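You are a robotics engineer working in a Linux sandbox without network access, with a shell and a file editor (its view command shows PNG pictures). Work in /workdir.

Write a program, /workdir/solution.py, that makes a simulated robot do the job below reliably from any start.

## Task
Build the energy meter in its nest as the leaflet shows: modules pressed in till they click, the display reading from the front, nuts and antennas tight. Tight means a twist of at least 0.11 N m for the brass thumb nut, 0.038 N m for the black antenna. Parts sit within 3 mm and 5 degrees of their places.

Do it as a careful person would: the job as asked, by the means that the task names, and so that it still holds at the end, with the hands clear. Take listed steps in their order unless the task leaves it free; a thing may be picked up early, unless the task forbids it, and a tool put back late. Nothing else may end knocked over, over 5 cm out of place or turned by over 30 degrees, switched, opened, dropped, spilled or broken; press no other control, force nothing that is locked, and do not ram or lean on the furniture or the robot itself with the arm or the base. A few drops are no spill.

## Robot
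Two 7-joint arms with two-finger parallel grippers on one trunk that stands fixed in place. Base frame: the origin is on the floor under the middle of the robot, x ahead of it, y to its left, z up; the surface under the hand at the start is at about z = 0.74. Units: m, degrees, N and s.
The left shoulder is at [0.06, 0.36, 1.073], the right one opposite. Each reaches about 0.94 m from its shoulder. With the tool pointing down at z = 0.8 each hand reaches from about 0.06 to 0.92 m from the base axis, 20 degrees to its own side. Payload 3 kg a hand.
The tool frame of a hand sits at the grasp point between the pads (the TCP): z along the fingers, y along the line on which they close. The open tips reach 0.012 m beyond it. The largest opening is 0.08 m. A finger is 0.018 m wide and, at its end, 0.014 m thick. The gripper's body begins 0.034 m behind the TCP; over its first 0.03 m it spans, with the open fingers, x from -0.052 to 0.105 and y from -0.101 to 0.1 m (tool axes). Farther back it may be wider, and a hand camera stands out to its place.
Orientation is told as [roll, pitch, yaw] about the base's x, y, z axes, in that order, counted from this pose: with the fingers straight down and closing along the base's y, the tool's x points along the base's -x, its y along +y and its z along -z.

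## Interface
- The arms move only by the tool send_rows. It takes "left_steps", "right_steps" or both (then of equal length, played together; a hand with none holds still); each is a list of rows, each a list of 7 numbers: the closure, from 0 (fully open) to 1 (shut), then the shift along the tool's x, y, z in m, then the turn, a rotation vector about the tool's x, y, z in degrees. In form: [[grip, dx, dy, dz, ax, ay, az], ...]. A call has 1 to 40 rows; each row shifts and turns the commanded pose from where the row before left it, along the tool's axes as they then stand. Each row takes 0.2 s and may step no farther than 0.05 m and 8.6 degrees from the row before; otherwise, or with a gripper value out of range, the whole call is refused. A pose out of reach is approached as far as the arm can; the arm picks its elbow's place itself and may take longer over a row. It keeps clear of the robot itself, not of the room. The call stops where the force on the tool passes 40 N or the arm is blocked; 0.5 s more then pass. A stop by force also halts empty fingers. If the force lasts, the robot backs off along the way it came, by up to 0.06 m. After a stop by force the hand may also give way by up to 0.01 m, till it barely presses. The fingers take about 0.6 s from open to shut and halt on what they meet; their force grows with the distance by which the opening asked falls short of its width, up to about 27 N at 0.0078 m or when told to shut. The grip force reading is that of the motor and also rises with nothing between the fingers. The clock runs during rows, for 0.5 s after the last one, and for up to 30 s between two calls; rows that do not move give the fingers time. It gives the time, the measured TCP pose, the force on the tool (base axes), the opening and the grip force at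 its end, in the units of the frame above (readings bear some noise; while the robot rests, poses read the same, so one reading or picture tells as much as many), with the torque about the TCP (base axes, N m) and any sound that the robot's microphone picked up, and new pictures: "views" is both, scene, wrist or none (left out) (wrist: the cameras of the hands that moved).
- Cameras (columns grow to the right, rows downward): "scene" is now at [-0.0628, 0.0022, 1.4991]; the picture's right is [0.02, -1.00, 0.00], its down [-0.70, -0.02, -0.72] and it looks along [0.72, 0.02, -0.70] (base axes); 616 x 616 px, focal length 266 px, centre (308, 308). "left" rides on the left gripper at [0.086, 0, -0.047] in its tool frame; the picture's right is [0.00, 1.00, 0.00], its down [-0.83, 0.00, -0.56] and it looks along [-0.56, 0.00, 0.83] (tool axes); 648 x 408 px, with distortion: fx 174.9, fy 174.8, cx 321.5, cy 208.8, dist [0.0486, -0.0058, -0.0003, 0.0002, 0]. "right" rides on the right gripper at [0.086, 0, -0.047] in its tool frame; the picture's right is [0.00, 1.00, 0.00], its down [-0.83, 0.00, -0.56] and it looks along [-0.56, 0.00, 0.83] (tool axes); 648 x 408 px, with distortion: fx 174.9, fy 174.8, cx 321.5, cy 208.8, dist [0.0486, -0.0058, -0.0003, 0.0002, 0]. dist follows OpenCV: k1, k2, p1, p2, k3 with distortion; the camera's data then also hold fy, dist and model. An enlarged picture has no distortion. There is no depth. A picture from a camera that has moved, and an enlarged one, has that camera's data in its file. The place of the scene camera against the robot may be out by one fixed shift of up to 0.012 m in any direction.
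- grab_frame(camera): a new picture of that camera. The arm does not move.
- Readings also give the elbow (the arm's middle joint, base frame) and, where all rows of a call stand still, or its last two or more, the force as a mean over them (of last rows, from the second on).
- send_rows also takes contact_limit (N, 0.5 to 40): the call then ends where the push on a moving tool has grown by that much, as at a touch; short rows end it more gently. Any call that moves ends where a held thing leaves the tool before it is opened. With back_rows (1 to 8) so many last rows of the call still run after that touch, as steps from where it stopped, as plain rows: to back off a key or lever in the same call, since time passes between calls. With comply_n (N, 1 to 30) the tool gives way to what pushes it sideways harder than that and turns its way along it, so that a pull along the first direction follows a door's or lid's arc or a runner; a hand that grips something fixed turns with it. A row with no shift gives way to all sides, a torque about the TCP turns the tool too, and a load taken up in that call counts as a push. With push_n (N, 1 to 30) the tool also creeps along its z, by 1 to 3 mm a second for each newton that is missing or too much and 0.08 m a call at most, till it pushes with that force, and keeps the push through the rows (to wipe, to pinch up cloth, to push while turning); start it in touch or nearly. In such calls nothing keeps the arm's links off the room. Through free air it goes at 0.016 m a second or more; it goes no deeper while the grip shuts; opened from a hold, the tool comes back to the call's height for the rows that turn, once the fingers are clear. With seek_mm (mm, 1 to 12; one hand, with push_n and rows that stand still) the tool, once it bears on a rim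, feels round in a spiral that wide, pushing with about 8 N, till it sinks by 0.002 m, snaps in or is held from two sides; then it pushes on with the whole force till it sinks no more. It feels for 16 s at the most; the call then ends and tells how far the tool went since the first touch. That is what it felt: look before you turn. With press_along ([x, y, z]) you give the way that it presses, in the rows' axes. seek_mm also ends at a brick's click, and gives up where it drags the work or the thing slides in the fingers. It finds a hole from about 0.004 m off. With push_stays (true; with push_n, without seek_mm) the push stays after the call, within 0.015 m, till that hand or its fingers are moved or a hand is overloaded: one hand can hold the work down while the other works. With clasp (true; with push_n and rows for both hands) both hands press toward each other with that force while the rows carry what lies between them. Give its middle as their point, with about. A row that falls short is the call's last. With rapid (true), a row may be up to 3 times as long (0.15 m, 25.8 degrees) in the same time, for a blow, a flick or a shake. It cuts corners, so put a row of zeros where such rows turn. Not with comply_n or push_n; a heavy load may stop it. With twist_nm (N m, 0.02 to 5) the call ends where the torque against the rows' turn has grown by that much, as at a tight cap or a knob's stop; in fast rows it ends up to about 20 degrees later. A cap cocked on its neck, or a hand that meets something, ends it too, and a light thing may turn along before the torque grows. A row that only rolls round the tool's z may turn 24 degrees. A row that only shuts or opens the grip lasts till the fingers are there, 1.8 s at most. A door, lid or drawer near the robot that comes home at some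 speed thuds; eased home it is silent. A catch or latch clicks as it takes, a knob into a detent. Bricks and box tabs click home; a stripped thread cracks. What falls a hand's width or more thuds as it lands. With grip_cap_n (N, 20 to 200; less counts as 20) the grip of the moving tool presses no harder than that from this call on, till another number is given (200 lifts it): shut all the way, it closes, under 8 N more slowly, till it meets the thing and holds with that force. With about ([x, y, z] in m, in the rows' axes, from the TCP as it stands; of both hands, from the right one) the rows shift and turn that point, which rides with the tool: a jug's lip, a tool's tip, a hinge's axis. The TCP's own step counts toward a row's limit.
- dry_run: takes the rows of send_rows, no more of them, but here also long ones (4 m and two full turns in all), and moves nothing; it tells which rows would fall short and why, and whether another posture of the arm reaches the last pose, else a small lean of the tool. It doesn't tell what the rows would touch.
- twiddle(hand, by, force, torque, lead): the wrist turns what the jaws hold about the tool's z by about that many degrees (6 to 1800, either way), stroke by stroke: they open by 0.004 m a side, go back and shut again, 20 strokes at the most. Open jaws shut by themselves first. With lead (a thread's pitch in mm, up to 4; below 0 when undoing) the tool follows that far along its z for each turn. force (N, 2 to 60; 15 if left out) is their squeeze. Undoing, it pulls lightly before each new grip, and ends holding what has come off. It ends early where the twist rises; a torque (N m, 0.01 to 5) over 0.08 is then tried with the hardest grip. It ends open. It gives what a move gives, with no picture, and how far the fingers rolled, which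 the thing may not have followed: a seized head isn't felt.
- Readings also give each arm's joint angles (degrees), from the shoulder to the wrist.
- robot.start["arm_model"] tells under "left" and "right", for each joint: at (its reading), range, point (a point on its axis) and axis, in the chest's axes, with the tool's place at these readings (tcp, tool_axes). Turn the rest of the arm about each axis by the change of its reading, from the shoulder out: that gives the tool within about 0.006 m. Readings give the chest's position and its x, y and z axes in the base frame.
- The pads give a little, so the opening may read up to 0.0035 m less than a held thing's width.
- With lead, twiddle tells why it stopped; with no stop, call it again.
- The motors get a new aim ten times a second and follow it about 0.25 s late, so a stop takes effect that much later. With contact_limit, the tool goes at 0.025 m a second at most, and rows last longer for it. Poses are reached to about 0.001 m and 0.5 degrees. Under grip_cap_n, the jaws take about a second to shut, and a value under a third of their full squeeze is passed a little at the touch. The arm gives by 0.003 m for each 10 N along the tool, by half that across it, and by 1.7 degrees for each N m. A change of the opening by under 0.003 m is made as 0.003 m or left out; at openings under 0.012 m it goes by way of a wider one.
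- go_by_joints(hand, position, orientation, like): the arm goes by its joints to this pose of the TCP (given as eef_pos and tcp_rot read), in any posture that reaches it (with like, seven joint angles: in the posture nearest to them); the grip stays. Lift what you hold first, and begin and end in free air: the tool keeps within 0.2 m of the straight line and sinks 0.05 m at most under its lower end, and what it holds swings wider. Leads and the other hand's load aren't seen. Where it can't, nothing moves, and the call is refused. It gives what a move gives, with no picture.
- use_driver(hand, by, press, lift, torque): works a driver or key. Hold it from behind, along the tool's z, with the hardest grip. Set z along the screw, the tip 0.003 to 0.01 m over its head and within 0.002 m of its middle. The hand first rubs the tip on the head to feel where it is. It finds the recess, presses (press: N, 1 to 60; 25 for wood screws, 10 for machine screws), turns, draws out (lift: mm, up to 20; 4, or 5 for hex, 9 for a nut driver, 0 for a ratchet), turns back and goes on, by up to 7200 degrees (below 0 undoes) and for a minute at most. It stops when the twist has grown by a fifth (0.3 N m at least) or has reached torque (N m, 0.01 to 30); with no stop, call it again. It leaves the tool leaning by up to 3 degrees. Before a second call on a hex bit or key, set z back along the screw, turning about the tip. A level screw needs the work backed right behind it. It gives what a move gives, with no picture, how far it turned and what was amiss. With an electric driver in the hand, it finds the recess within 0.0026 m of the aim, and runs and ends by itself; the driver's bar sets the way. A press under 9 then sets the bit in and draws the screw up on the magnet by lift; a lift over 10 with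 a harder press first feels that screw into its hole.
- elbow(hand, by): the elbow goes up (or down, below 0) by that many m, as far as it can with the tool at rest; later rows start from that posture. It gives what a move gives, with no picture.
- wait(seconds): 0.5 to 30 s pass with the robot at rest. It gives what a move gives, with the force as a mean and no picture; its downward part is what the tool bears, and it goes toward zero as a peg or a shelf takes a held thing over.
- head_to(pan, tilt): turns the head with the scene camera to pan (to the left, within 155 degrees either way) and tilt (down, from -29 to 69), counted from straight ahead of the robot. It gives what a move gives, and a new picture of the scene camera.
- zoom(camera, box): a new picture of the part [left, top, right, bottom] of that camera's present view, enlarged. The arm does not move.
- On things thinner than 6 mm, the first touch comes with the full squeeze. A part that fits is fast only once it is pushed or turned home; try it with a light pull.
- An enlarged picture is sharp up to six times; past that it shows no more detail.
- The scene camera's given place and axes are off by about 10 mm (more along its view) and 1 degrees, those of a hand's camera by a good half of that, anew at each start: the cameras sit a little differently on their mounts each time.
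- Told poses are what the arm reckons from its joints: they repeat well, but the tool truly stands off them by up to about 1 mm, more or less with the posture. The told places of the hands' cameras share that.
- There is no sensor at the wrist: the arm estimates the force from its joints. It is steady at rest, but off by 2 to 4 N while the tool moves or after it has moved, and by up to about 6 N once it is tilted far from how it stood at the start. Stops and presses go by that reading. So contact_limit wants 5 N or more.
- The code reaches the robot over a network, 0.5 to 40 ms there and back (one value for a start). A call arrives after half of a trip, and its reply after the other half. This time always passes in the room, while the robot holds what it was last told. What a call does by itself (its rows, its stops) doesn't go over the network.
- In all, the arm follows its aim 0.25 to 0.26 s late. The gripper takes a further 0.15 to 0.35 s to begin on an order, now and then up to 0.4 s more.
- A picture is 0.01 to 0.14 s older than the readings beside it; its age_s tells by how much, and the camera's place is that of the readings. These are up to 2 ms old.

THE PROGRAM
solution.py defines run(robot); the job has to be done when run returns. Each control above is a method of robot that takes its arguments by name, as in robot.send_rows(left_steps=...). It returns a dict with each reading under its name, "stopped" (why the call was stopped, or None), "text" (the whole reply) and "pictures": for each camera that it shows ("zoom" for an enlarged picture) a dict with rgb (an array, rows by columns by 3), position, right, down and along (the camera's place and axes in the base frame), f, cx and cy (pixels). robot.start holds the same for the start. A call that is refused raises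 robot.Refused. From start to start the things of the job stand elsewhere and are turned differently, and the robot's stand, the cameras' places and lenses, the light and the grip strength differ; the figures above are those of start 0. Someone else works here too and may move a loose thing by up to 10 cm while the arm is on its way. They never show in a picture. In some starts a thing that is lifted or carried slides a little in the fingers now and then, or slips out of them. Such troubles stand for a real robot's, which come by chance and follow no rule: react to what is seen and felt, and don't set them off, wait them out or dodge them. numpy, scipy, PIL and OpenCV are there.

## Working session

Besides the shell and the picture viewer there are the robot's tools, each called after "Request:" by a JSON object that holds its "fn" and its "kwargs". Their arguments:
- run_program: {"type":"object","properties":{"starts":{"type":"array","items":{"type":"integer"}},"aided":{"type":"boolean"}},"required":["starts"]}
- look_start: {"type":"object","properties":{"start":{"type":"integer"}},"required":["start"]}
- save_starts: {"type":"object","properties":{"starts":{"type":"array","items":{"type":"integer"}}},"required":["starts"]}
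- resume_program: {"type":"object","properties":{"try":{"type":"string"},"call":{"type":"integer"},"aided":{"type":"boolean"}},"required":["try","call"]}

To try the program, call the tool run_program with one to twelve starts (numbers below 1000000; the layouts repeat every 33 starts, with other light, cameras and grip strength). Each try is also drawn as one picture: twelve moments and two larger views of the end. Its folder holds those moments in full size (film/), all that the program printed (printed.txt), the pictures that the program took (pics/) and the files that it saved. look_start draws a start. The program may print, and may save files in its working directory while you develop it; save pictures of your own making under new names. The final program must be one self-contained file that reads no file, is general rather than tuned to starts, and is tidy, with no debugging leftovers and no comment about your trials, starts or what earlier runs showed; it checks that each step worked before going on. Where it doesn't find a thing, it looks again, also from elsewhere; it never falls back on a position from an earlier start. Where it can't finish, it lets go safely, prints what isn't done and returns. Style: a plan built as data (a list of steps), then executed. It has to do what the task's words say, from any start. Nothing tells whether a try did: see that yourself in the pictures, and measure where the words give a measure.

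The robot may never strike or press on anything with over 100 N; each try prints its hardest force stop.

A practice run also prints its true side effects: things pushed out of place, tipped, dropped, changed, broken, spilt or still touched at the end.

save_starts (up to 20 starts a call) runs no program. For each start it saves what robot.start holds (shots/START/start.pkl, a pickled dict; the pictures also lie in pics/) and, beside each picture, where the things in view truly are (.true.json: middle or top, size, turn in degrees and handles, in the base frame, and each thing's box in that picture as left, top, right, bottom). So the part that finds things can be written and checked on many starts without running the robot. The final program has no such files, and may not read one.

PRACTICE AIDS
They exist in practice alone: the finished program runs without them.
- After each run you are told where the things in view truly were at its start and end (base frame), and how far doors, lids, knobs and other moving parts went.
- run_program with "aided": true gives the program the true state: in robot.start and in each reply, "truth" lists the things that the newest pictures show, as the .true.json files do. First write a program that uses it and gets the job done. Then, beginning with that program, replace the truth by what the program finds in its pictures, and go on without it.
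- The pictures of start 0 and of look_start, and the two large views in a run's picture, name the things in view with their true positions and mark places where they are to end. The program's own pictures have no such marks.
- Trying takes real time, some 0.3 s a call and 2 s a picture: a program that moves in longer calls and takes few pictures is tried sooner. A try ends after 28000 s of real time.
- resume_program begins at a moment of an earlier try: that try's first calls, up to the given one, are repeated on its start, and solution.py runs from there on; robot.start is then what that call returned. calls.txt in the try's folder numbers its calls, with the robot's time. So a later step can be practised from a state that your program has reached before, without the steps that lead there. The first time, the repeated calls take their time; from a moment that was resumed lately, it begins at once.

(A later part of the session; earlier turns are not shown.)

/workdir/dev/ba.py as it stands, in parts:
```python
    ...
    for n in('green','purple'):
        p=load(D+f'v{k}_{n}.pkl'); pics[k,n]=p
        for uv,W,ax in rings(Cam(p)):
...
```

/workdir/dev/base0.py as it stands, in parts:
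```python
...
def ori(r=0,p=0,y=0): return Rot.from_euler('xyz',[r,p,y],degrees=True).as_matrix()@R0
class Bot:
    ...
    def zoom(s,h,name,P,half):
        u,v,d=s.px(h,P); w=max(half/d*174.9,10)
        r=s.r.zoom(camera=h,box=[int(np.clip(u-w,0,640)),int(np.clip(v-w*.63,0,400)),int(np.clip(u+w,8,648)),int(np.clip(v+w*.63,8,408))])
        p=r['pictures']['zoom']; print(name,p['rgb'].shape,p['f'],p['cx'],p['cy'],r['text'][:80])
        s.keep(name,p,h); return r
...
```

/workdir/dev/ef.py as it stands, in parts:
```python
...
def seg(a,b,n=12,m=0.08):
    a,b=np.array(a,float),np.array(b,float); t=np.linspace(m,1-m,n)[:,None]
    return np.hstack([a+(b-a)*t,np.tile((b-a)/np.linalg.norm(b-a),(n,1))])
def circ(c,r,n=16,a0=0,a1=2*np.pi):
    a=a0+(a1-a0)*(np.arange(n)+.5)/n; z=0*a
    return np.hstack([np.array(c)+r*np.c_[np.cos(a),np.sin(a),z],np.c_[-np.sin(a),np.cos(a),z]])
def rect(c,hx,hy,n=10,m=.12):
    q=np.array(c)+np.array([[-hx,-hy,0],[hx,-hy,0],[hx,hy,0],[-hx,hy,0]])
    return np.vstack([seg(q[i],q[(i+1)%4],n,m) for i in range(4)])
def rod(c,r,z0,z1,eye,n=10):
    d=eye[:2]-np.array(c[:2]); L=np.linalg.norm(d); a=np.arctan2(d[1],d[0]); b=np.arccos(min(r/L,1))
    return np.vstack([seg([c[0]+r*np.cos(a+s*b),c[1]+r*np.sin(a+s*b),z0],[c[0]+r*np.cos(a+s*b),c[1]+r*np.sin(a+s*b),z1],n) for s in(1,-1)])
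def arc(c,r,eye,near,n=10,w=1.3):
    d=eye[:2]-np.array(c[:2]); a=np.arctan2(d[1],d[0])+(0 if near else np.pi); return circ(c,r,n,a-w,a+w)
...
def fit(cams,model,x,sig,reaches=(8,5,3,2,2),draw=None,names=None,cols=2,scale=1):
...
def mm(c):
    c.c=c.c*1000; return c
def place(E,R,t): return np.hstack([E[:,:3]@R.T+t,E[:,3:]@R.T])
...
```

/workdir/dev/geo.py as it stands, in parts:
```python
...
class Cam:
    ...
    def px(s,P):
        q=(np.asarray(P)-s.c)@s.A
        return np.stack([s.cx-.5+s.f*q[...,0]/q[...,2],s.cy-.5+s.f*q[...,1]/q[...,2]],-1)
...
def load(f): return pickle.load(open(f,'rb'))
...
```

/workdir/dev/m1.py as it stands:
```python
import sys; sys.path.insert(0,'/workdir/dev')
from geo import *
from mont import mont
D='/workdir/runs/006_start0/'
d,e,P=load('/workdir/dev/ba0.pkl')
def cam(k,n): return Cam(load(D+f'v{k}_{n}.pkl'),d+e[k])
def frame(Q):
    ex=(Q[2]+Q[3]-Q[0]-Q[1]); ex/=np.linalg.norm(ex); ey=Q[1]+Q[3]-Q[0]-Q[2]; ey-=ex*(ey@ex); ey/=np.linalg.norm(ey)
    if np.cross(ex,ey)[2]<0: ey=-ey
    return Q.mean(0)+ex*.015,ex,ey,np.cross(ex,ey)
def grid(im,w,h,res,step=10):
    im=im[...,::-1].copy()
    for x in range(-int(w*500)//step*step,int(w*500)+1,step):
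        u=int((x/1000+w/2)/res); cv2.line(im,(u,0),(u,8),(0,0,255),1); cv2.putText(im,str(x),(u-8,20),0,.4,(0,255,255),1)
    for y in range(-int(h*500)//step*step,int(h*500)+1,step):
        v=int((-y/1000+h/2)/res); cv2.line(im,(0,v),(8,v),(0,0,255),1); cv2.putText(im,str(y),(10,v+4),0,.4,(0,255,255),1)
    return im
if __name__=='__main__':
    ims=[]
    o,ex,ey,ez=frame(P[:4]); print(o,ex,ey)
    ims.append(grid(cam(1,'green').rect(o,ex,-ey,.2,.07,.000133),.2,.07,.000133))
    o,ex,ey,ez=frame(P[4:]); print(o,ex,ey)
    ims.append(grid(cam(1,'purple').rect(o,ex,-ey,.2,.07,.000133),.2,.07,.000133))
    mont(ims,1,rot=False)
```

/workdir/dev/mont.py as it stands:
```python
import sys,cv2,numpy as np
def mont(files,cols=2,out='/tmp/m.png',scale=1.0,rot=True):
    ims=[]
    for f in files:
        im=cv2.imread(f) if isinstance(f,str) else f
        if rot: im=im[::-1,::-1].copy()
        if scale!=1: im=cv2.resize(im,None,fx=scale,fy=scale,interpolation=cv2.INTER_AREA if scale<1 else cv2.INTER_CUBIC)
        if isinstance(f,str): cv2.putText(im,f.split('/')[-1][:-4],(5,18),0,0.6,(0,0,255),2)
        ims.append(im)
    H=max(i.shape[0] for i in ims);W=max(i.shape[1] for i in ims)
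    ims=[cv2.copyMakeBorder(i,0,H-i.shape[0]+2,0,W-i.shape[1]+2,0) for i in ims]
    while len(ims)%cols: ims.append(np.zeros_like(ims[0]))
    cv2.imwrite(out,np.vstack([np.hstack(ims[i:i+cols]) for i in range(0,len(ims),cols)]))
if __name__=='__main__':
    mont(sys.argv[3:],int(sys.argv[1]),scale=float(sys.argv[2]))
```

View /tmp/m.png

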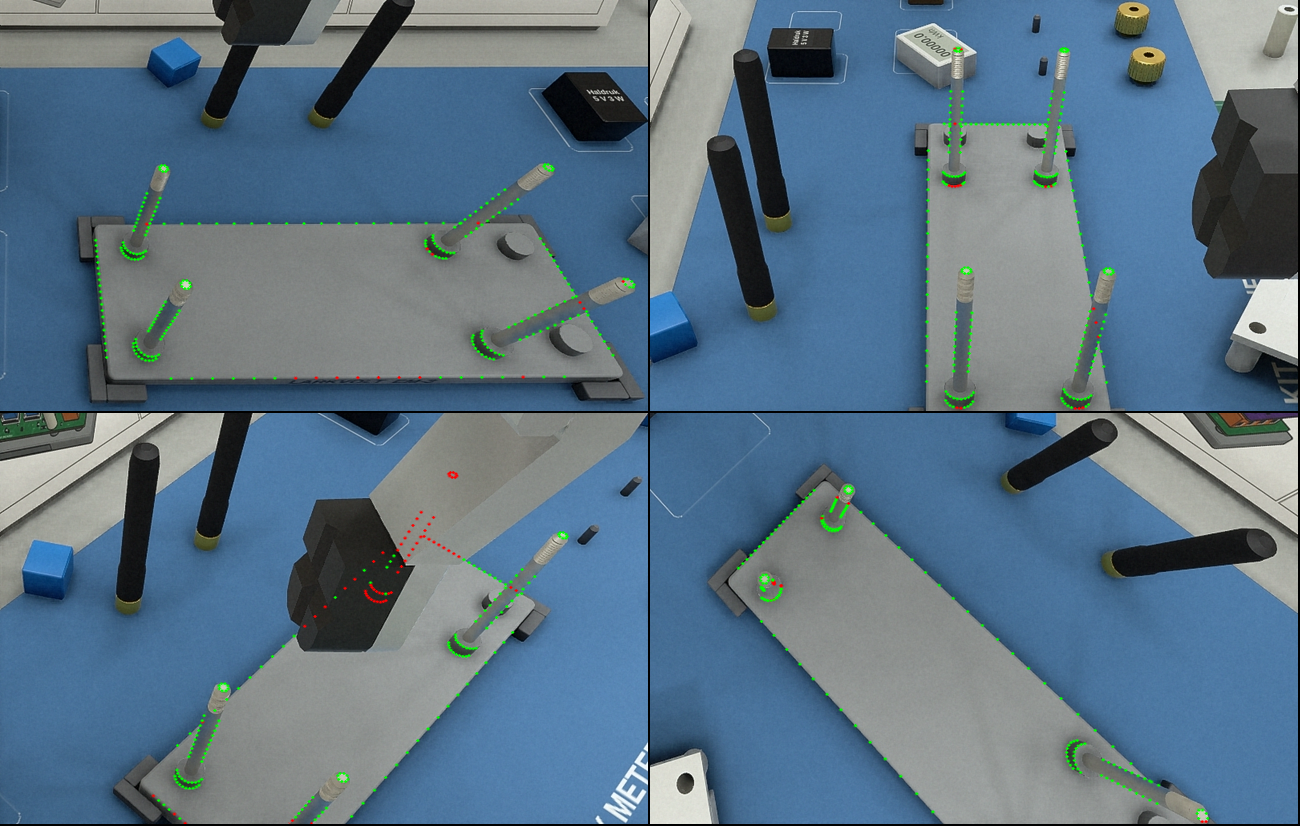

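```bash
cd /workdir/dev; cat >> ef.py <<'EOF'
def boxsil(c,hx,hy,z0,z1,eye,inner=False,n=8):
    E=[]
    for ax,s in((0,1),(0,-1),(1,1),(1,-1)):
        h=(hx,hy); facing=s*(eye[ax]-c[ax])>h[ax]
        z=(z1 if facing else z0) if inner else (z0 if facing else z1)
        a=np.array([c[0],c[1],z]);b=a.copy(); a[ax]+=s*h[ax]; b[ax]+=s*h[ax]; a[1-ax]-=h[1-ax]; b[1-ax]+=h[1-ax]
        E.append(seg(a,b,n,.22))
    return np.vstack(E)
EOF
cat > m4.py <<'EOF'
from ef import *
import m1
o,ex,ey,ez=m1.frame(m1.P[:4]); R=np.c_[ex,ey,ez]; o=o*1000
cams=[mm(m1.cam(k,'green')) for k in (0,1,2,3,4,5,6,7)]
def green(x,c):
    eye=R.T@(c.c-o); xs,x1,x2,x3,h,wo,wi,rr,rh,tx,thx,thy,tz=x
    E=[]
    for cx,hx,hy in((xs,11,17),(x1,7,10),(x2,7,10),(x3,7,10)):
        E+=[boxsil([cx,0],hx+wo,hy+wo,0,h,eye),boxsil([cx,0],hx+wi,hy+wi,0,h,eye,True)]
    for a in(-80,50):
        for b in(-21,21): E+=[circ([a,b,0],rr),circ([a,b,0],rh)]
    E+=[boxsil([tx,0],thx,thy,0,tz,eye),rect([tx,0,tz],thx,thy)]
    return place(np.vstack(E),R,o)
x=fit(cams,green,[-54,-22,3,28,4,2.4,.3,5.3,3,73,9,20,15],[3]*13,draw=[0,3],names='xs x1 x2 x3 h wo wi rr rh tx thx thy tz',reaches=(6,4,3,2,2))
a=cv2.imread('/tmp/m.png')
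o,ex,ey,ez=m1.frame(m1.P[4:]); R=np.c_[ex,ey,ez]; o=o*1000
cams=[mm(m1.cam(k,'purple')) for k in (0,1,2,3,4,5,6,7)]
def purple(x,c):
    eye=R.T@(c.c-o); xd,xr,h,wo,wi,bx,br,bh,sx,sy,sr,sh,st=x
    E=[]
    for cx,hx,hy in((xd,20,13),(xr,15,11)):
        E+=[boxsil([cx,0],hx+wo,hy+wo,0,h,eye),boxsil([cx,0],hx+wi,hy+wi,0,h,eye,True)]
    E+=[arc([bx,0,0],br,eye,True),arc([bx,0,bh],br,eye,False)]
    for b in(-1,1): E+=[rod([sx,b*sy],sr,6,sh-2,eye,4),arc([sx,b*sy,sh],st,eye,False,6,.8)]
    return place(np.vstack(E),R,o)
x=fit(cams,purple,[-48,22,4,2.4,.3,-10,6.5,10,79,19,3.1,11.4,2],[3]*13,draw=[0,3],names='xd xr h wo wi bx br bh sx sy sr sh st',reaches=(6,4,3,2,2))
b=cv2.imread('/tmp/m.png')
cams=[mm(m1.cam(k,'nest')) for k in (0,1,2,3,4,5,6,7)]
def ant(x,c):
    ax,y1,y2,r0,zc,r1,r2,zt,rt=x; E=[]
    for y in(y1,y2):
        E+=[arc([ax,y,748],r0,c.c,True,8),arc([ax,y,zc],r0,c.c,True,8),rod([ax,y],r1,758,766,c.c),rod([ax,y],r2,785,805,c.c),arc([ax,y,zt],rt,c.c,False,6,.8)]
    return np.vstack(E)
x=fit(cams,ant,[740,18,-32,5,755,5.5,5,820,3],[15,15,15,1,3,1,1,15,2],draw=[0,3],names='ax y1 y2 r0 zc r1 r2 zt rt',reaches=(30,20,12,6,4,3,2,2))
cv2.imwrite('/tmp/m.png',np.vstack([a,b,cv2.imread('/tmp/m.png')]))
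EOF
python3 m4.py
```

```text
n 3301 med 0.15 inl 0.88
xs=-54.02(0.02) x1=-21.99(0.02) x2=2.03(0.02) x3=27.73(0.02) h=3.76(0.02) wo=2.21(0.01) wi=0.53(0.01) rr=5.30(0.01) rh=2.98(0.01) tx=73.00(0.01) thx=8.97(0.01) thy=19.92(0.01) tz=14.69(0.02)
n 1359 med 0.19 inl 0.76
xd=-48.03(0.02) xr=22.02(0.02) h=3.01(0.04) wo=2.21(0.01) wi=0.46(0.01) bx=-10.01(0.03) br=6.29(0.02) bh=10.75(0.09) sx=78.60(0.03) sy=18.08(0.03) sr=3.61(0.03) sh=9.49(0.12) st=2.09(0.07)
n 924 med 0.17 inl 0.96
ax=744.75(0.02) y1=17.43(0.02) y2=-38.56(0.02) r0=5.68(0.03) zc=755.81(0.05) r1=5.88(0.01) r2=5.30(0.01) zt=820.26(0.10) rt=5.31(0.09)
```

View /tmp/m.png

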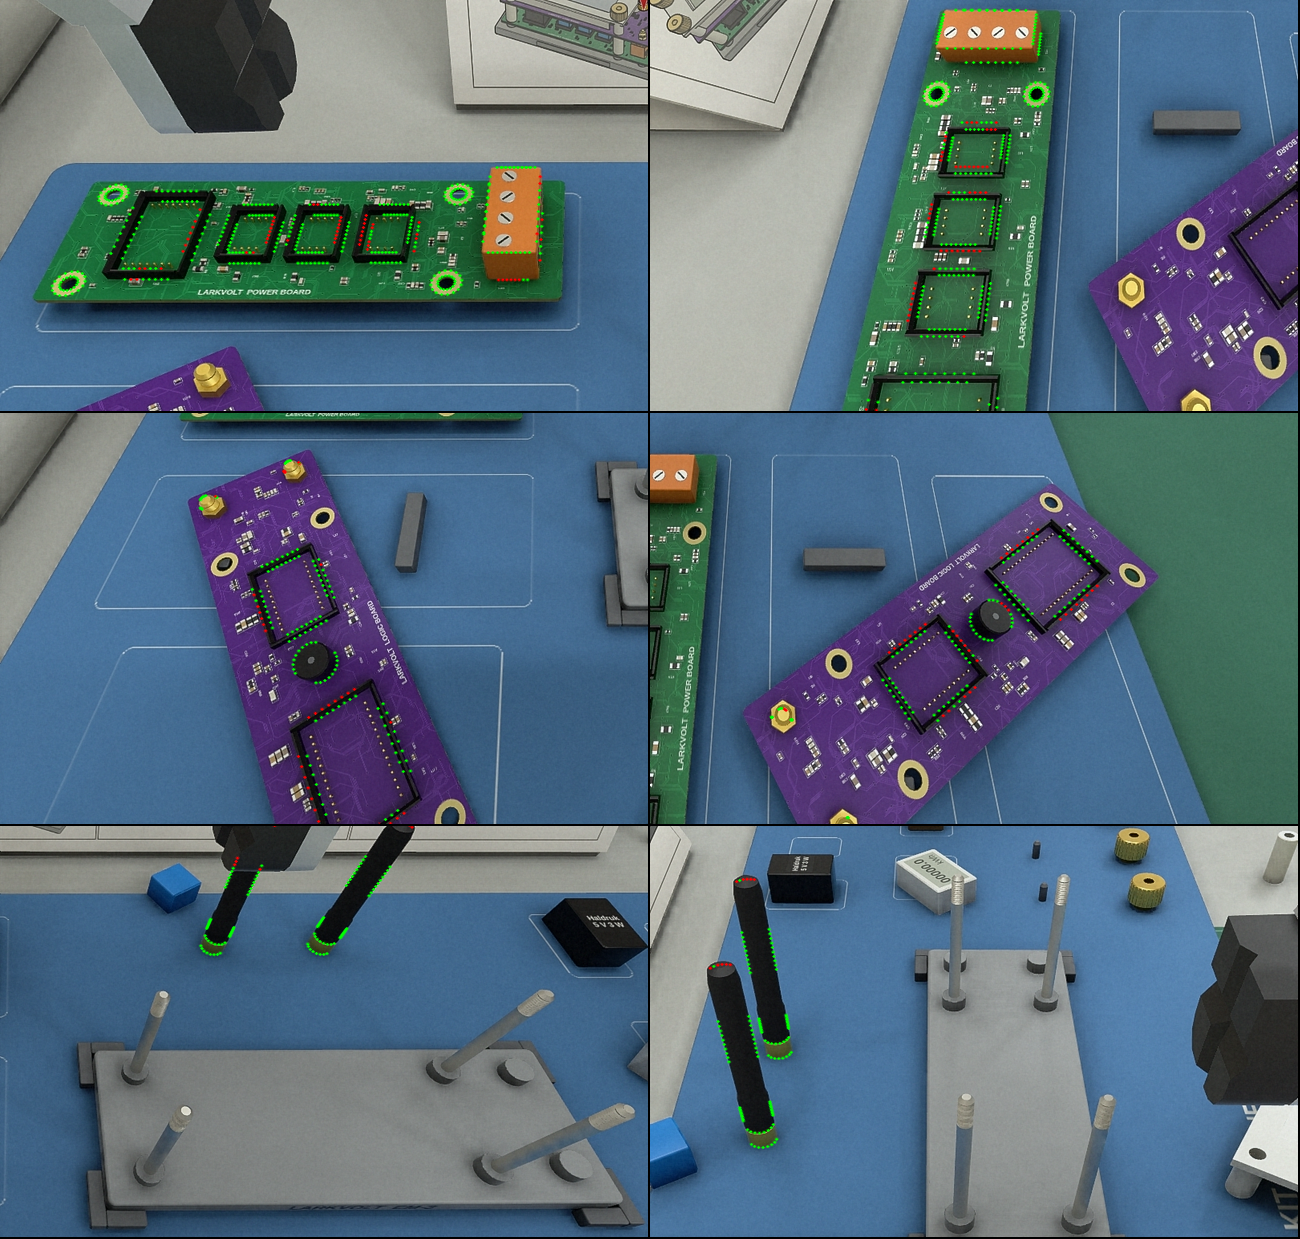

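```bash
cd /workdir/dev; sed -i 's/\[-54,-22,3,28,4/[-54,-22,2,26,4/; s/79,19,3.1,11.4,2\]/78,18,3.1,11.4,2]/; s/820,3\]/825,3]/' m4.py; python3 m4.py; cat > m5.py <<'EOF'
from ef import *
import m1
d=m1.d
c=Cam(load('/workdir/runs/004_start0/cover.pkl'),d)
uv=np.array([[849,517],[775,594],[1168,682],[1118,791]],float)-[650,413]; uv=np.array([647,410])-uv
best=None
for w in(1,):
    obj=np.array([[65,-21,0],[65,21,0],[-65,-21,0],[-65,21,0]],float)
    def r(x): return (c.px((obj@Rot.from_rotvec(x[3:]).as_matrix().T+x[:3])/1000)-uv).ravel()
    s=least_squares(r,[505,0,762,0,0,1.0]); print(s.x,s.cost)
R=Rot.from_rotvec(s.x[3:]).as_matrix(); o=s.x[:3]/1000
a=m1.grid(c.rect(o,R[:,0],-R[:,1],.2,.08,.000133),.2,.08,.000133,5)
b=m1.grid(c.rect(o+R[:,1]*.028,R[:,0],-R[:,2],.2,.06,.000133),.2,.06,.000133,5)
c=m1.cam(3,'purple'); o,ex,ey,ez=m1.frame(m1.P[4:])
ims=[]
for k in(0,2,3,5,7):
    c=m1.cam(k,'purple'); p=o+ex*.078+ey*.018+ez*.006; v=p-c.c; h=np.cross(v,ez); h/=np.linalg.norm(h)
    ims.append(m1.grid(c.rect(p,h,-ez,.03,.036,.0001),.03,.036,.0001,2))
e=np.hstack(ims); 
mont([a,b,e],1,rot=False)
EOF
python3 m5.py
```

```text
n 3328 med 0.15 inl 0.9
xs=-54.03(0.02) x1=-21.99(0.02) x2=2.02(0.02) x3=26.02(0.01) h=3.74(0.02) wo=2.22(0.01) wi=0.53(0.01) rr=5.30(0.01) rh=2.98(0.01) tx=73.00(0.01) thx=8.97(0.01) thy=19.92(0.01) tz=14.69(0.02)
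n 1351 med 0.19 inl 0.77
xd=-48.03(0.02) xr=22.02(0.02) h=3.01(0.04) wo=2.21(0.01) wi=0.46(0.01) bx=-10.01(0.03) br=6.29(0.02) bh=10.75(0.09) sx=78.02(0.03) sy=17.99(0.03) sr=4.26(0.03) sh=10.20(0.11) st=1.98(0.06)
n 934 med 0.15 inl 0.98
ax=744.75(0.02) y1=17.43(0.02) y2=-38.57(0.02) r0=5.67(0.03) zc=755.80(0.05) r1=5.88(0.01) r2=5.30(0.01) zt=821.84(0.07) rt=4.45(0.07)
[ 5.03835872e+02 -1.42906896e+00  7.61721897e+02  1.93896293e-02
 -5.90424148e-02  1.02778391e+00] 0.03936780595530987
```

View /tmp/m.png

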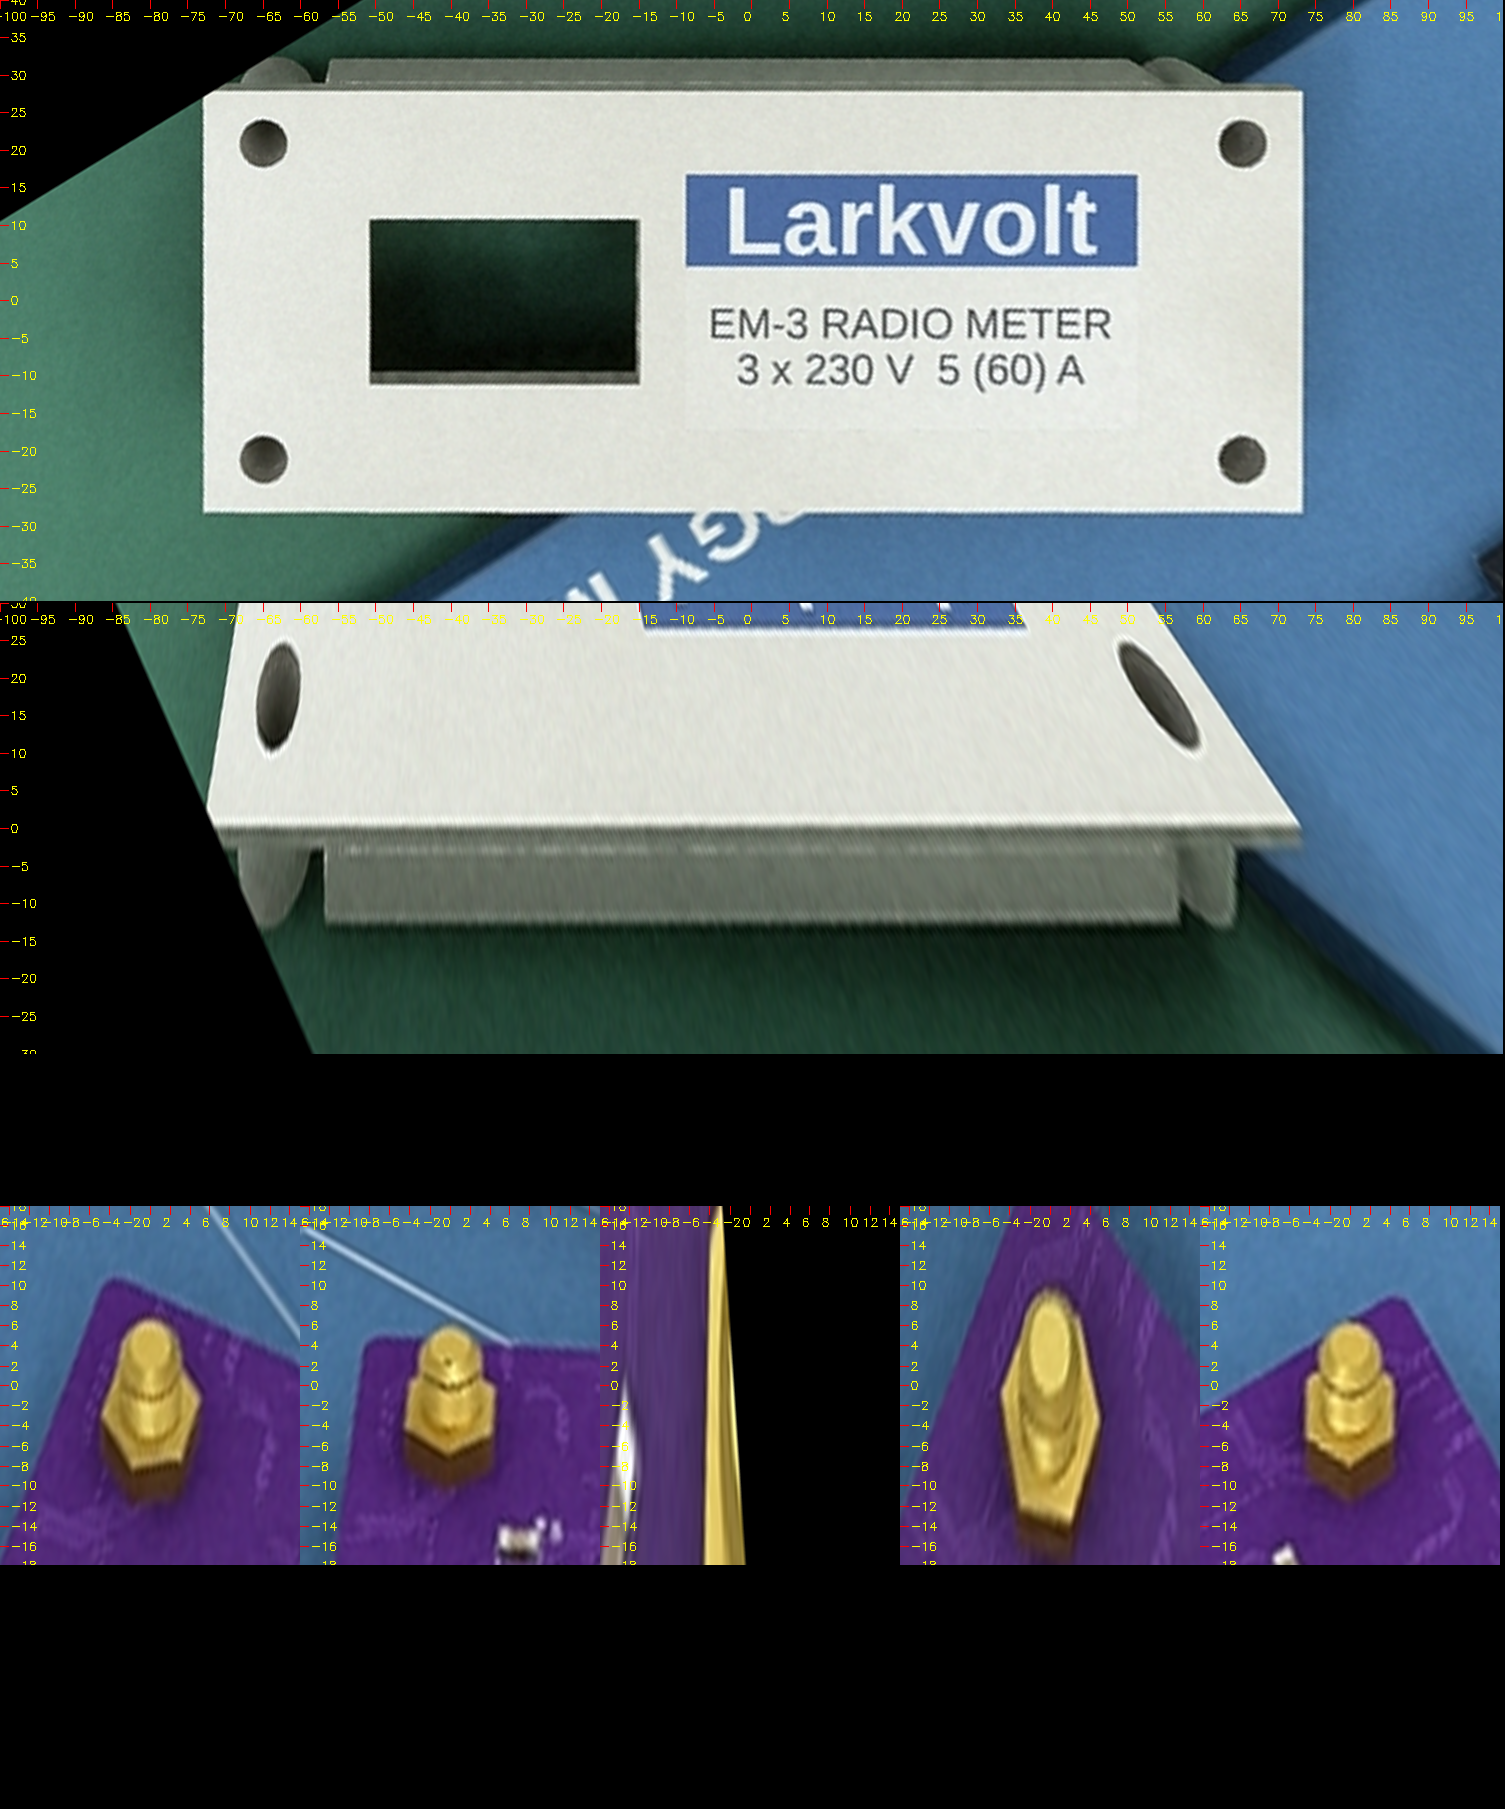

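```bash
cd /workdir/dev
cat > m6.py <<'EOF'
from ef import *
import m1
def tcam(p,d):
    c=Cam(p,d); pos,R=p['pose']
    A=np.array([p['right'],p['down'],p['along']]).T
    print('told cam in tool',np.round(R.T@(p['position']-pos)*1000,2),np.round((R.T@A).T,4).tolist())
    A0=np.array([[0,1,0],[-0.8267,0,-0.5626],[-0.5626,0,0.8267]]).T
    q=dict(p); q.update(position=np.array([.086,0,-.047]),right=A0[:,0],down=A0[:,1],along=A0[:,2]); c=mm(Cam(q,d)); c.gap=p['gap']*1000; return c
cams=[tcam(load(m1.D+n+'.pkl'),m1.d) for n in('fo_a','fo_b','fh','fs','fo_all')]
if __name__=='__main__':
    ims=[]
    for c in cams[1:3]:
        im=c.rgb[::-1,::-1,::-1]; im=(255*(im/255.)**.6).astype(np.uint8); im=cv2.resize(im,None,fx=2,fy=2,interpolation=cv2.INTER_CUBIC); ims.append(im)
    cv2.imwrite('/tmp/m.png',np.vstack(ims)); print([c.gap for c in cams])
EOF
python3 m6.py
```

```text
told cam in tool [ 86.2    0.22 -46.7 ] [[-0.0008, 1.0, 0.0005], [-0.8267, -0.0004, -0.5626], [-0.5626, -0.0009, 0.8267]]
told cam in tool [ 86.2    0.32 -46.7 ] [[-0.0008, 1.0, 0.0005], [-0.8267, -0.0005, -0.5626], [-0.5626, -0.0009, 0.8267]]
told cam in tool [ 86.2    0.43 -46.9 ] [[-0.0002, 1.0, 0.0001], [-0.8265, -0.0001, -0.5629], [-0.5629, -0.0002, 0.8265]]
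told cam in tool [ 86.7    0.17 -46.7 ] [[-0.0005, 1.0, 0.0006], [-0.8265, -0.0001, -0.5629], [-0.5629, -0.0008, 0.8266]]
told cam in tool [ 86.3    0.32 -46.7 ] [[-0.0008, 1.0, 0.0005], [-0.8267, -0.0005, -0.5626], [-0.5626, -0.0009, 0.8267]]
[80.10000000000001, 80.10000000000001, 24.400000000000002, 0.0, 80.10000000000001]
```

View /tmp/m.png

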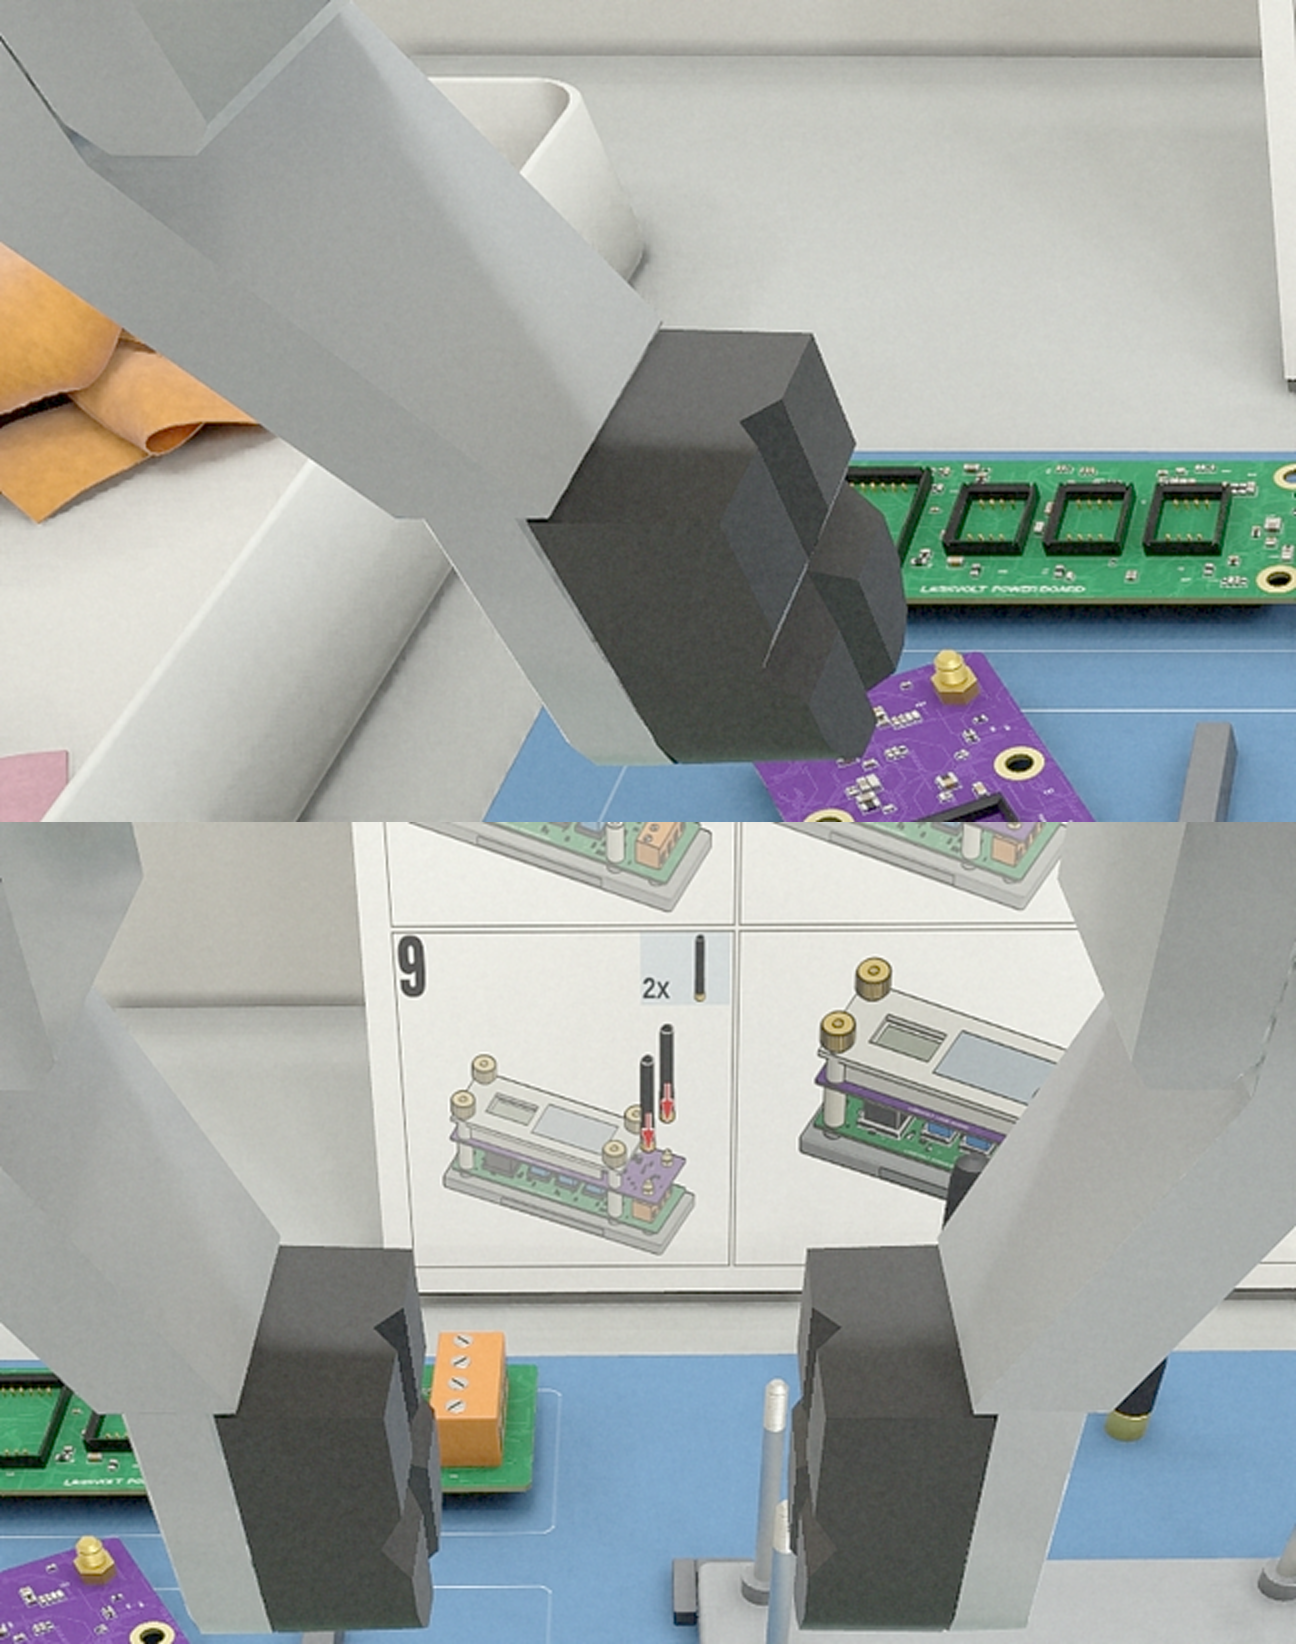

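```bash
cd /workdir/dev; python3 - <<'EOF'
from geo import *
from base0 import ori
for s in range(6):
    d=load(f'/workdir/shots/{s}/start.pkl'); o=[]
    for h in('left','right'):
        p=d['pictures'][h]; R=ori(*d[h+'_tcp_rot']); A=np.array([p['right'],p['down'],p['along']]).T
        A0=np.array([[0,1,0],[-0.8267,0,-0.5626],[-0.5626,0,0.8267]]).T
        o+=[np.round(R.T@(p['position']-d[h+'_eef_pos'])*1000,1),np.round(np.degrees(Rot.from_matrix(R.T@A@A0.T).as_rotvec()),2)]
    print(s,*o)
for k in range(9):
  o=[]
  for n in('nest','green','purple'):
    p=load(f'/workdir/runs/006_start0/v{k}_{n}.pkl'); pos,R=p['pose']; A=np.array([p['right'],p['down'],p['along']]).T
    o+=[np.round(R.T@(p['position']-pos)*1000,1),np.round(np.degrees(Rot.from_matrix(R.T@A@A0.T).as_rotvec()),2)]
  print(k,*o)
for n in 'tr2 radio tr2b tr2c tr3 disp'.split():
    p=load(f'/workdir/runs/004_start0/{n}.pkl'); pos,R=p['pose']; A=np.array([p['right'],p['down'],p['along']]).T
    print(n,np.round(R.T@(p['position']-pos)*1000,1),np.round(np.degrees(Rot.from_matrix(R.T@A@A0.T).as_rotvec()),2))
EOF
```

```text
0 [ 86.7   0.1 -46.7] [ 0.02 -0.    0.02] [ 85.9   0.1 -45.7] [0.03 0.04 0.02]
1 [ 85.3  -0.2 -46.5] [ 0.01  0.06 -0.01] [ 85.8  -0.3 -46.2] [-0.02  0.07 -0.04]
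2 [ 85.6  -0.3 -47.3] [-0.06 -0.   -0.14] [ 86.   -0.1 -45.6] [-0.06 -0.02 -0.14]
3 [ 85.6   0.  -47.2] [ 0.13 -0.1   0.06] [ 85.4  -0.3 -45.9] [ 0.13 -0.05 -0.  ]
4 [ 85.8  -0.3 -47. ] [-0.02 -0.04  0.03] [ 85.8   0.1 -45.7] [-0.01 -0.03  0.09]
5 [ 85.7  -0.1 -47.3] [ 0.06 -0.03 -0.07] [ 85.8  -0.2 -45.9] [ 0.07 -0.01 -0.03]
0 [ 86.3   0.3 -46.6] [ 0.04 -0.01  0.02] [ 86.3   0.3 -46.6] [ 0.04 -0.01  0.02] [ 86.3   0.3 -46.6] [ 0.04 -0.01  0.02]
1 [ 86.4  -0.  -46.4] [0.01 0.   0.02] [ 86.4  -0.  -46.4] [0.01 0.   0.02] [ 86.4  -0.  -46.4] [0.01 0.   0.02]
2 [ 86.7   0.2 -46.6] [ 0.06 -0.04  0.01] [ 86.7   0.2 -46.5] [ 0.06 -0.04  0.01] [ 86.7   0.2 -46.5] [ 0.06 -0.04  0.01]
3 [ 86.6  -0.2 -46.9] [0.01 0.03 0.01] [ 86.6  -0.2 -46.9] [0.01 0.03 0.01] [ 86.6  -0.2 -46.9] [0.01 0.04 0.01]
4 [ 86.3   0.  -46.7] [-0.05  0.04  0.06] [ 86.3   0.  -46.7] [-0.05  0.04  0.06] [ 86.3   0.  -46.7] [-0.05  0.03  0.06]
5 [ 86.2  -0.1 -46.7] [-0.01  0.03  0.04] [ 86.2  -0.1 -46.7] [-0.01  0.03  0.04] [ 86.2  -0.1 -46.7] [-0.01  0.03  0.04]
6 [ 86.   -0.1 -46.8] [ 0.02  0.05 -0.01] [ 86.   -0.1 -46.8] [ 0.02  0.05 -0.  ] [ 86.   -0.1 -46.8] [ 0.02  0.05 -0.  ]
7 [ 86.1   0.4 -46.7] [0.07 0.04 0.05] [ 86.1   0.4 -46.7] [0.07 0.04 0.05] [ 86.1   0.4 -46.7] [0.07 0.04 0.05]
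8 [ 86.3  -0.4 -46.7] [-0.07  0.02  0.08] [ 86.3  -0.4 -46.8] [-0.07  0.02  0.08] [ 86.3  -0.4 -46.7] [-0.07  0.02  0.08]
tr2 [ 86.   -0.2 -45.5] [ 0.    0.03 -0.  ]
radio [ 86.3   0.3 -45.3] [-0.05 -0.01 -0.04]
tr2b [ 85.9  -0.2 -45.9] [0.01 0.02 0.04]
tr2c [ 85.6   0.4 -45.5] [0.07 0.05 0.04]
tr3 [ 85.8  -0.1 -45.4] [ 0.04  0.01 -0.03]
disp [ 85.9  -0.  -45.7] [0.03 0.03 0.03]
```

```bash
cd /workdir/dev; sed -e "s|; pics\[k,n\]=p|; pics[k,n]=p; p['position']=p['pose'][0]+p['pose'][1]@np.array([.0863,0,-.0467])|" -e "s|ba0.pkl|ba_tmp.pkl|" ba.py > ba2.py; python3 ba2.py | tail -12; python3 - <<'EOF'
from geo import *
import json,glob
for f in sorted(glob.glob('/workdir/runs/006_start0/pics/*zoom.json'))[:6]: print(open(f).read())
EOF
```

```text
rms px 0.10782535357764186
[[ 0.13  0.01 -0.08  0.    0.01 -0.01]
 [-0.19 -0.1   0.06  0.   -0.    0.  ]
 [ 0.34 -0.1   0.14  0.    0.01  0.  ]
 [-0.04 -0.1   0.07  0.   -0.01  0.02]
 [-0.08  0.03  0.03 -0.01 -0.01  0.01]
 [-0.09  0.18 -0.02 -0.    0.   -0.  ]
 [-0.15  0.2  -0.04 -0.   -0.    0.01]
 [ 0.17  0.03 -0.01 -0.    0.01 -0.  ]
 [-0.   -0.11 -0.15  0.01 -0.   -0.01]]
sd [0.23750502 0.3029239  0.53159595 0.03511083 0.05287043 0.10094648]
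42.0 42.0 130.0 130.0 42.0 42.0 130.0 130.0 {"position": [0.5557, 0.1204, 0.9515], "right": [0.0004, 1.0, -0.0007], "down": [0.8266, 0.0, 0.5628], "along": [0.5627, -0.0008, -0.8266], "f": 535.6, "cx": 626.0, "cy": 224.1, "age_s": 0.044}
{"position": [0.5557, 0.1204, 0.9515], "right": [0.0004, 1.0, -0.0007], "down": [0.8266, 0.0, 0.5628], "along": [0.5628, -0.0008, -0.8266], "f": 730.0, "cx": 49.1, "cy": 86.8, "age_s": 0.034}
{"position": [0.5557, 0.1204, 0.9515], "right": [0.0004, 1.0, -0.0007], "down": [0.8266, 0.0, 0.5627], "along": [0.5627, -0.0008, -0.8266], "f": 474.2, "cx": 101.4, "cy": 388.3, "age_s": 0.026}
{"position": [0.6478, 0.1199, 0.9672], "right": [0.002, 1.0, -0.0003], "down": [0.987, -0.002, 0.1605], "along": [0.1605, -0.0006, -0.987], "f": 492.7, "cx": 621.2, "cy": 241.7, "age_s": 0.043}
{"position": [0.6478, 0.1199, 0.9672], "right": [0.002, 1.0, -0.0003], "down": [0.987, -0.002, 0.1605], "along": [0.1605, -0.0005, -0.987], "f": 610.9, "cx": 51.2, "cy": 58.7, "age_s": 0.022}
{"position": [0.6478, 0.1199, 0.9672], "right": [0.002, 1.0, -0.0003], "down": [0.987, -0.002, 0.1605], "along": [0.1605, -0.0005, -0.987], "f": 507.1, "cx": 102.2, "cy": 412.5, "age_s": 0.035}
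```

```bash
cd /workdir/dev; cat > m7.py <<'EOF'
from ef import *
import m1
A0=np.array([[0,1,0],[-0.8267,0,-0.5626],[-0.5626,0,0.8267]]).T
def tcam(p,d,gap):
    q=dict(p); q.update(position=np.array([.0863,0,-.0467]),right=A0[:,0],down=A0[:,1],along=A0[:,2]); c=mm(Cam(q,d)); c.gap=gap; return c
cams=[tcam(load(m1.D+n+'.pkl'),m1.d,g) for n,g in(('fo_a',80),('fo_b',80),('fh',24.2),('fs',0))]
a=[(657,331),(812,334),(552,519),(526,520),(660,745),(678,763),(424,519),(568,741),(396,518)]
b=[(279,1246),(412,1249),(239,1413),(215,1415),(268,1615),(273,1629),(126,1414),(190,1612),(103,1413)]
c=[(939,1246),(807,1249),(972,1412),(997,1414),(955,1615),(950,1629),(1085,1413),(1030,1612),(1108,1412)]
def un(p,o): return np.array([647.5-(p[0]+.5)/2,410.5-(p[1]-o+.5)/2])
Q=[]
for i in range(9):
    def r(x): return np.r_[cams[1].px(x+[0,40,0])-un(a[i],0),cams[2].px(x+[0,12.1,0])-un(b[i],822),cams[2].px((x+[0,12.1,0])*[1,-1,1])-un(c[i],822)]
    s=least_squares(r,[0,5,0.]); print(i+1,s.x.round(2),s.fun.round(1)); Q.append(s.x)
pickle.dump(np.array(Q),open('fq.pkl','wb'))
EOF
python3 m7.py
```

```text
1 [-8.47  8.21 -5.47] [-0.2  0.2  1.2 -0.2  1.  -0. ]
2 [-9.28  0.18 -4.86] [-0.1  0.1  1.1 -0.1  0.9  0. ]
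3 [ 8.53  8.11 -5.34] [-0.2  0.4  1.5 -0.2  1.3 -0.3]
4 [ 8.4   9.52 -5.16] [-0.2  0.   1.7 -0.   1.5 -0.1]
5 [8.03 9.7  9.22] [-0.2  0.   1.3 -0.3  1.1  0.3]
6 [ 7.12  9.88 11.21] [-0.1  0.7  0.8 -0.7  0.7 -0.1]
7 [ 8.62 14.32 -5.36] [-0.2  0.1  1.7 -0.1  1.5 -0. ]
8 [ 8.68 14.26  8.4 ] [-0.1 -0.2  0.8 -0.3  0.7  0.5]
9 [ 8.82 15.5  -5.55] [-0.2  0.1  1.8 -0.1  1.6 -0. ]
```

```bash
cd /workdir/dev; cat > m8.py <<'EOF'
from ef import *
import m1
A0=np.array([[0,1,0],[-0.8267,0,-0.5626],[-0.5626,0,0.8267]]).T
def tcam(p,d,gap):
    q=dict(p); q.update(position=np.array([.0863,0,-.0467]),right=A0[:,0],down=A0[:,1],along=A0[:,2]); c=mm(Cam(q,d)); c.gap=gap; return c
cams=[tcam(load(m1.D+n+'.pkl'),m1.d,g) for n,g in(('fo_a',80),('fo_b',80),('fh',24.2),('fs',0))]
S=np.array([[[-8.5,8.2,-5.4],[-8.5,0.3,-5.3]],[[-8.5,8.2,-5.4],[8.5,8.1,-5.35]],[[8.4,9.5,-5.2],[8.2,9.7,9.]],[[7.1,9.9,11.2],[7.1,1,11.2]],[[8.6,14.3,-5.3],[8.6,14.3,8.4]],
  [[8.8,15.5,-5.5],[9.,26,-25]],[[-8.5,8.2,-5.6],[-9,19,-25]]])
def model(x,c):
    s=x[4:].reshape(-1,2,3); g=c.gap/2+(x[3] if 20<c.gap<30 else 0)
    E=np.vstack([seg((a+[0,g,0])*[1,k,1],(b+[0,g,0])*[1,k,1],14) for a,b in s for k in(1,-1)])
    return place(E,Rot.from_rotvec(np.radians([x[1],0,x[2]])).as_matrix(),[0,x[0],0])
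sig=np.full(S.shape,.3); sig[5:,1]=2
x=fit(cams,model,np.r_[0,0,0,0,S.ravel()],np.r_[1,1,1,.3,sig.ravel()],draw=[0,1,2,3],reaches=(16,10,6,4,3,2,2))
print(x[:4].round(3)); print(x[4:].reshape(-1,2,3).round(2).tolist())
EOF
python3 m8.py
```

```text
n 495 med 0.24 inl 0.83
[-0.15   0.015  0.041  0.773]
[[[-8.54, 8.2, -5.56], [-8.5, 0.3, -5.37]], [[-8.51, 6.81, -6.97], [8.49, 6.75, -7.02]], [[10.69, 8.17, -5.15], [10.44, 8.27, 9.05]], [[7.19, 9.9, 11.29], [7.08, 1.0, 11.17]], [[10.58, 13.02, -5.27], [10.34, 13.03, 8.42]], [[9.94, 14.29, -5.99], [13.02, 24.29, -25.28]], [[-8.06, 7.04, -6.18], [-6.73, 16.88, -25.95]]]
```

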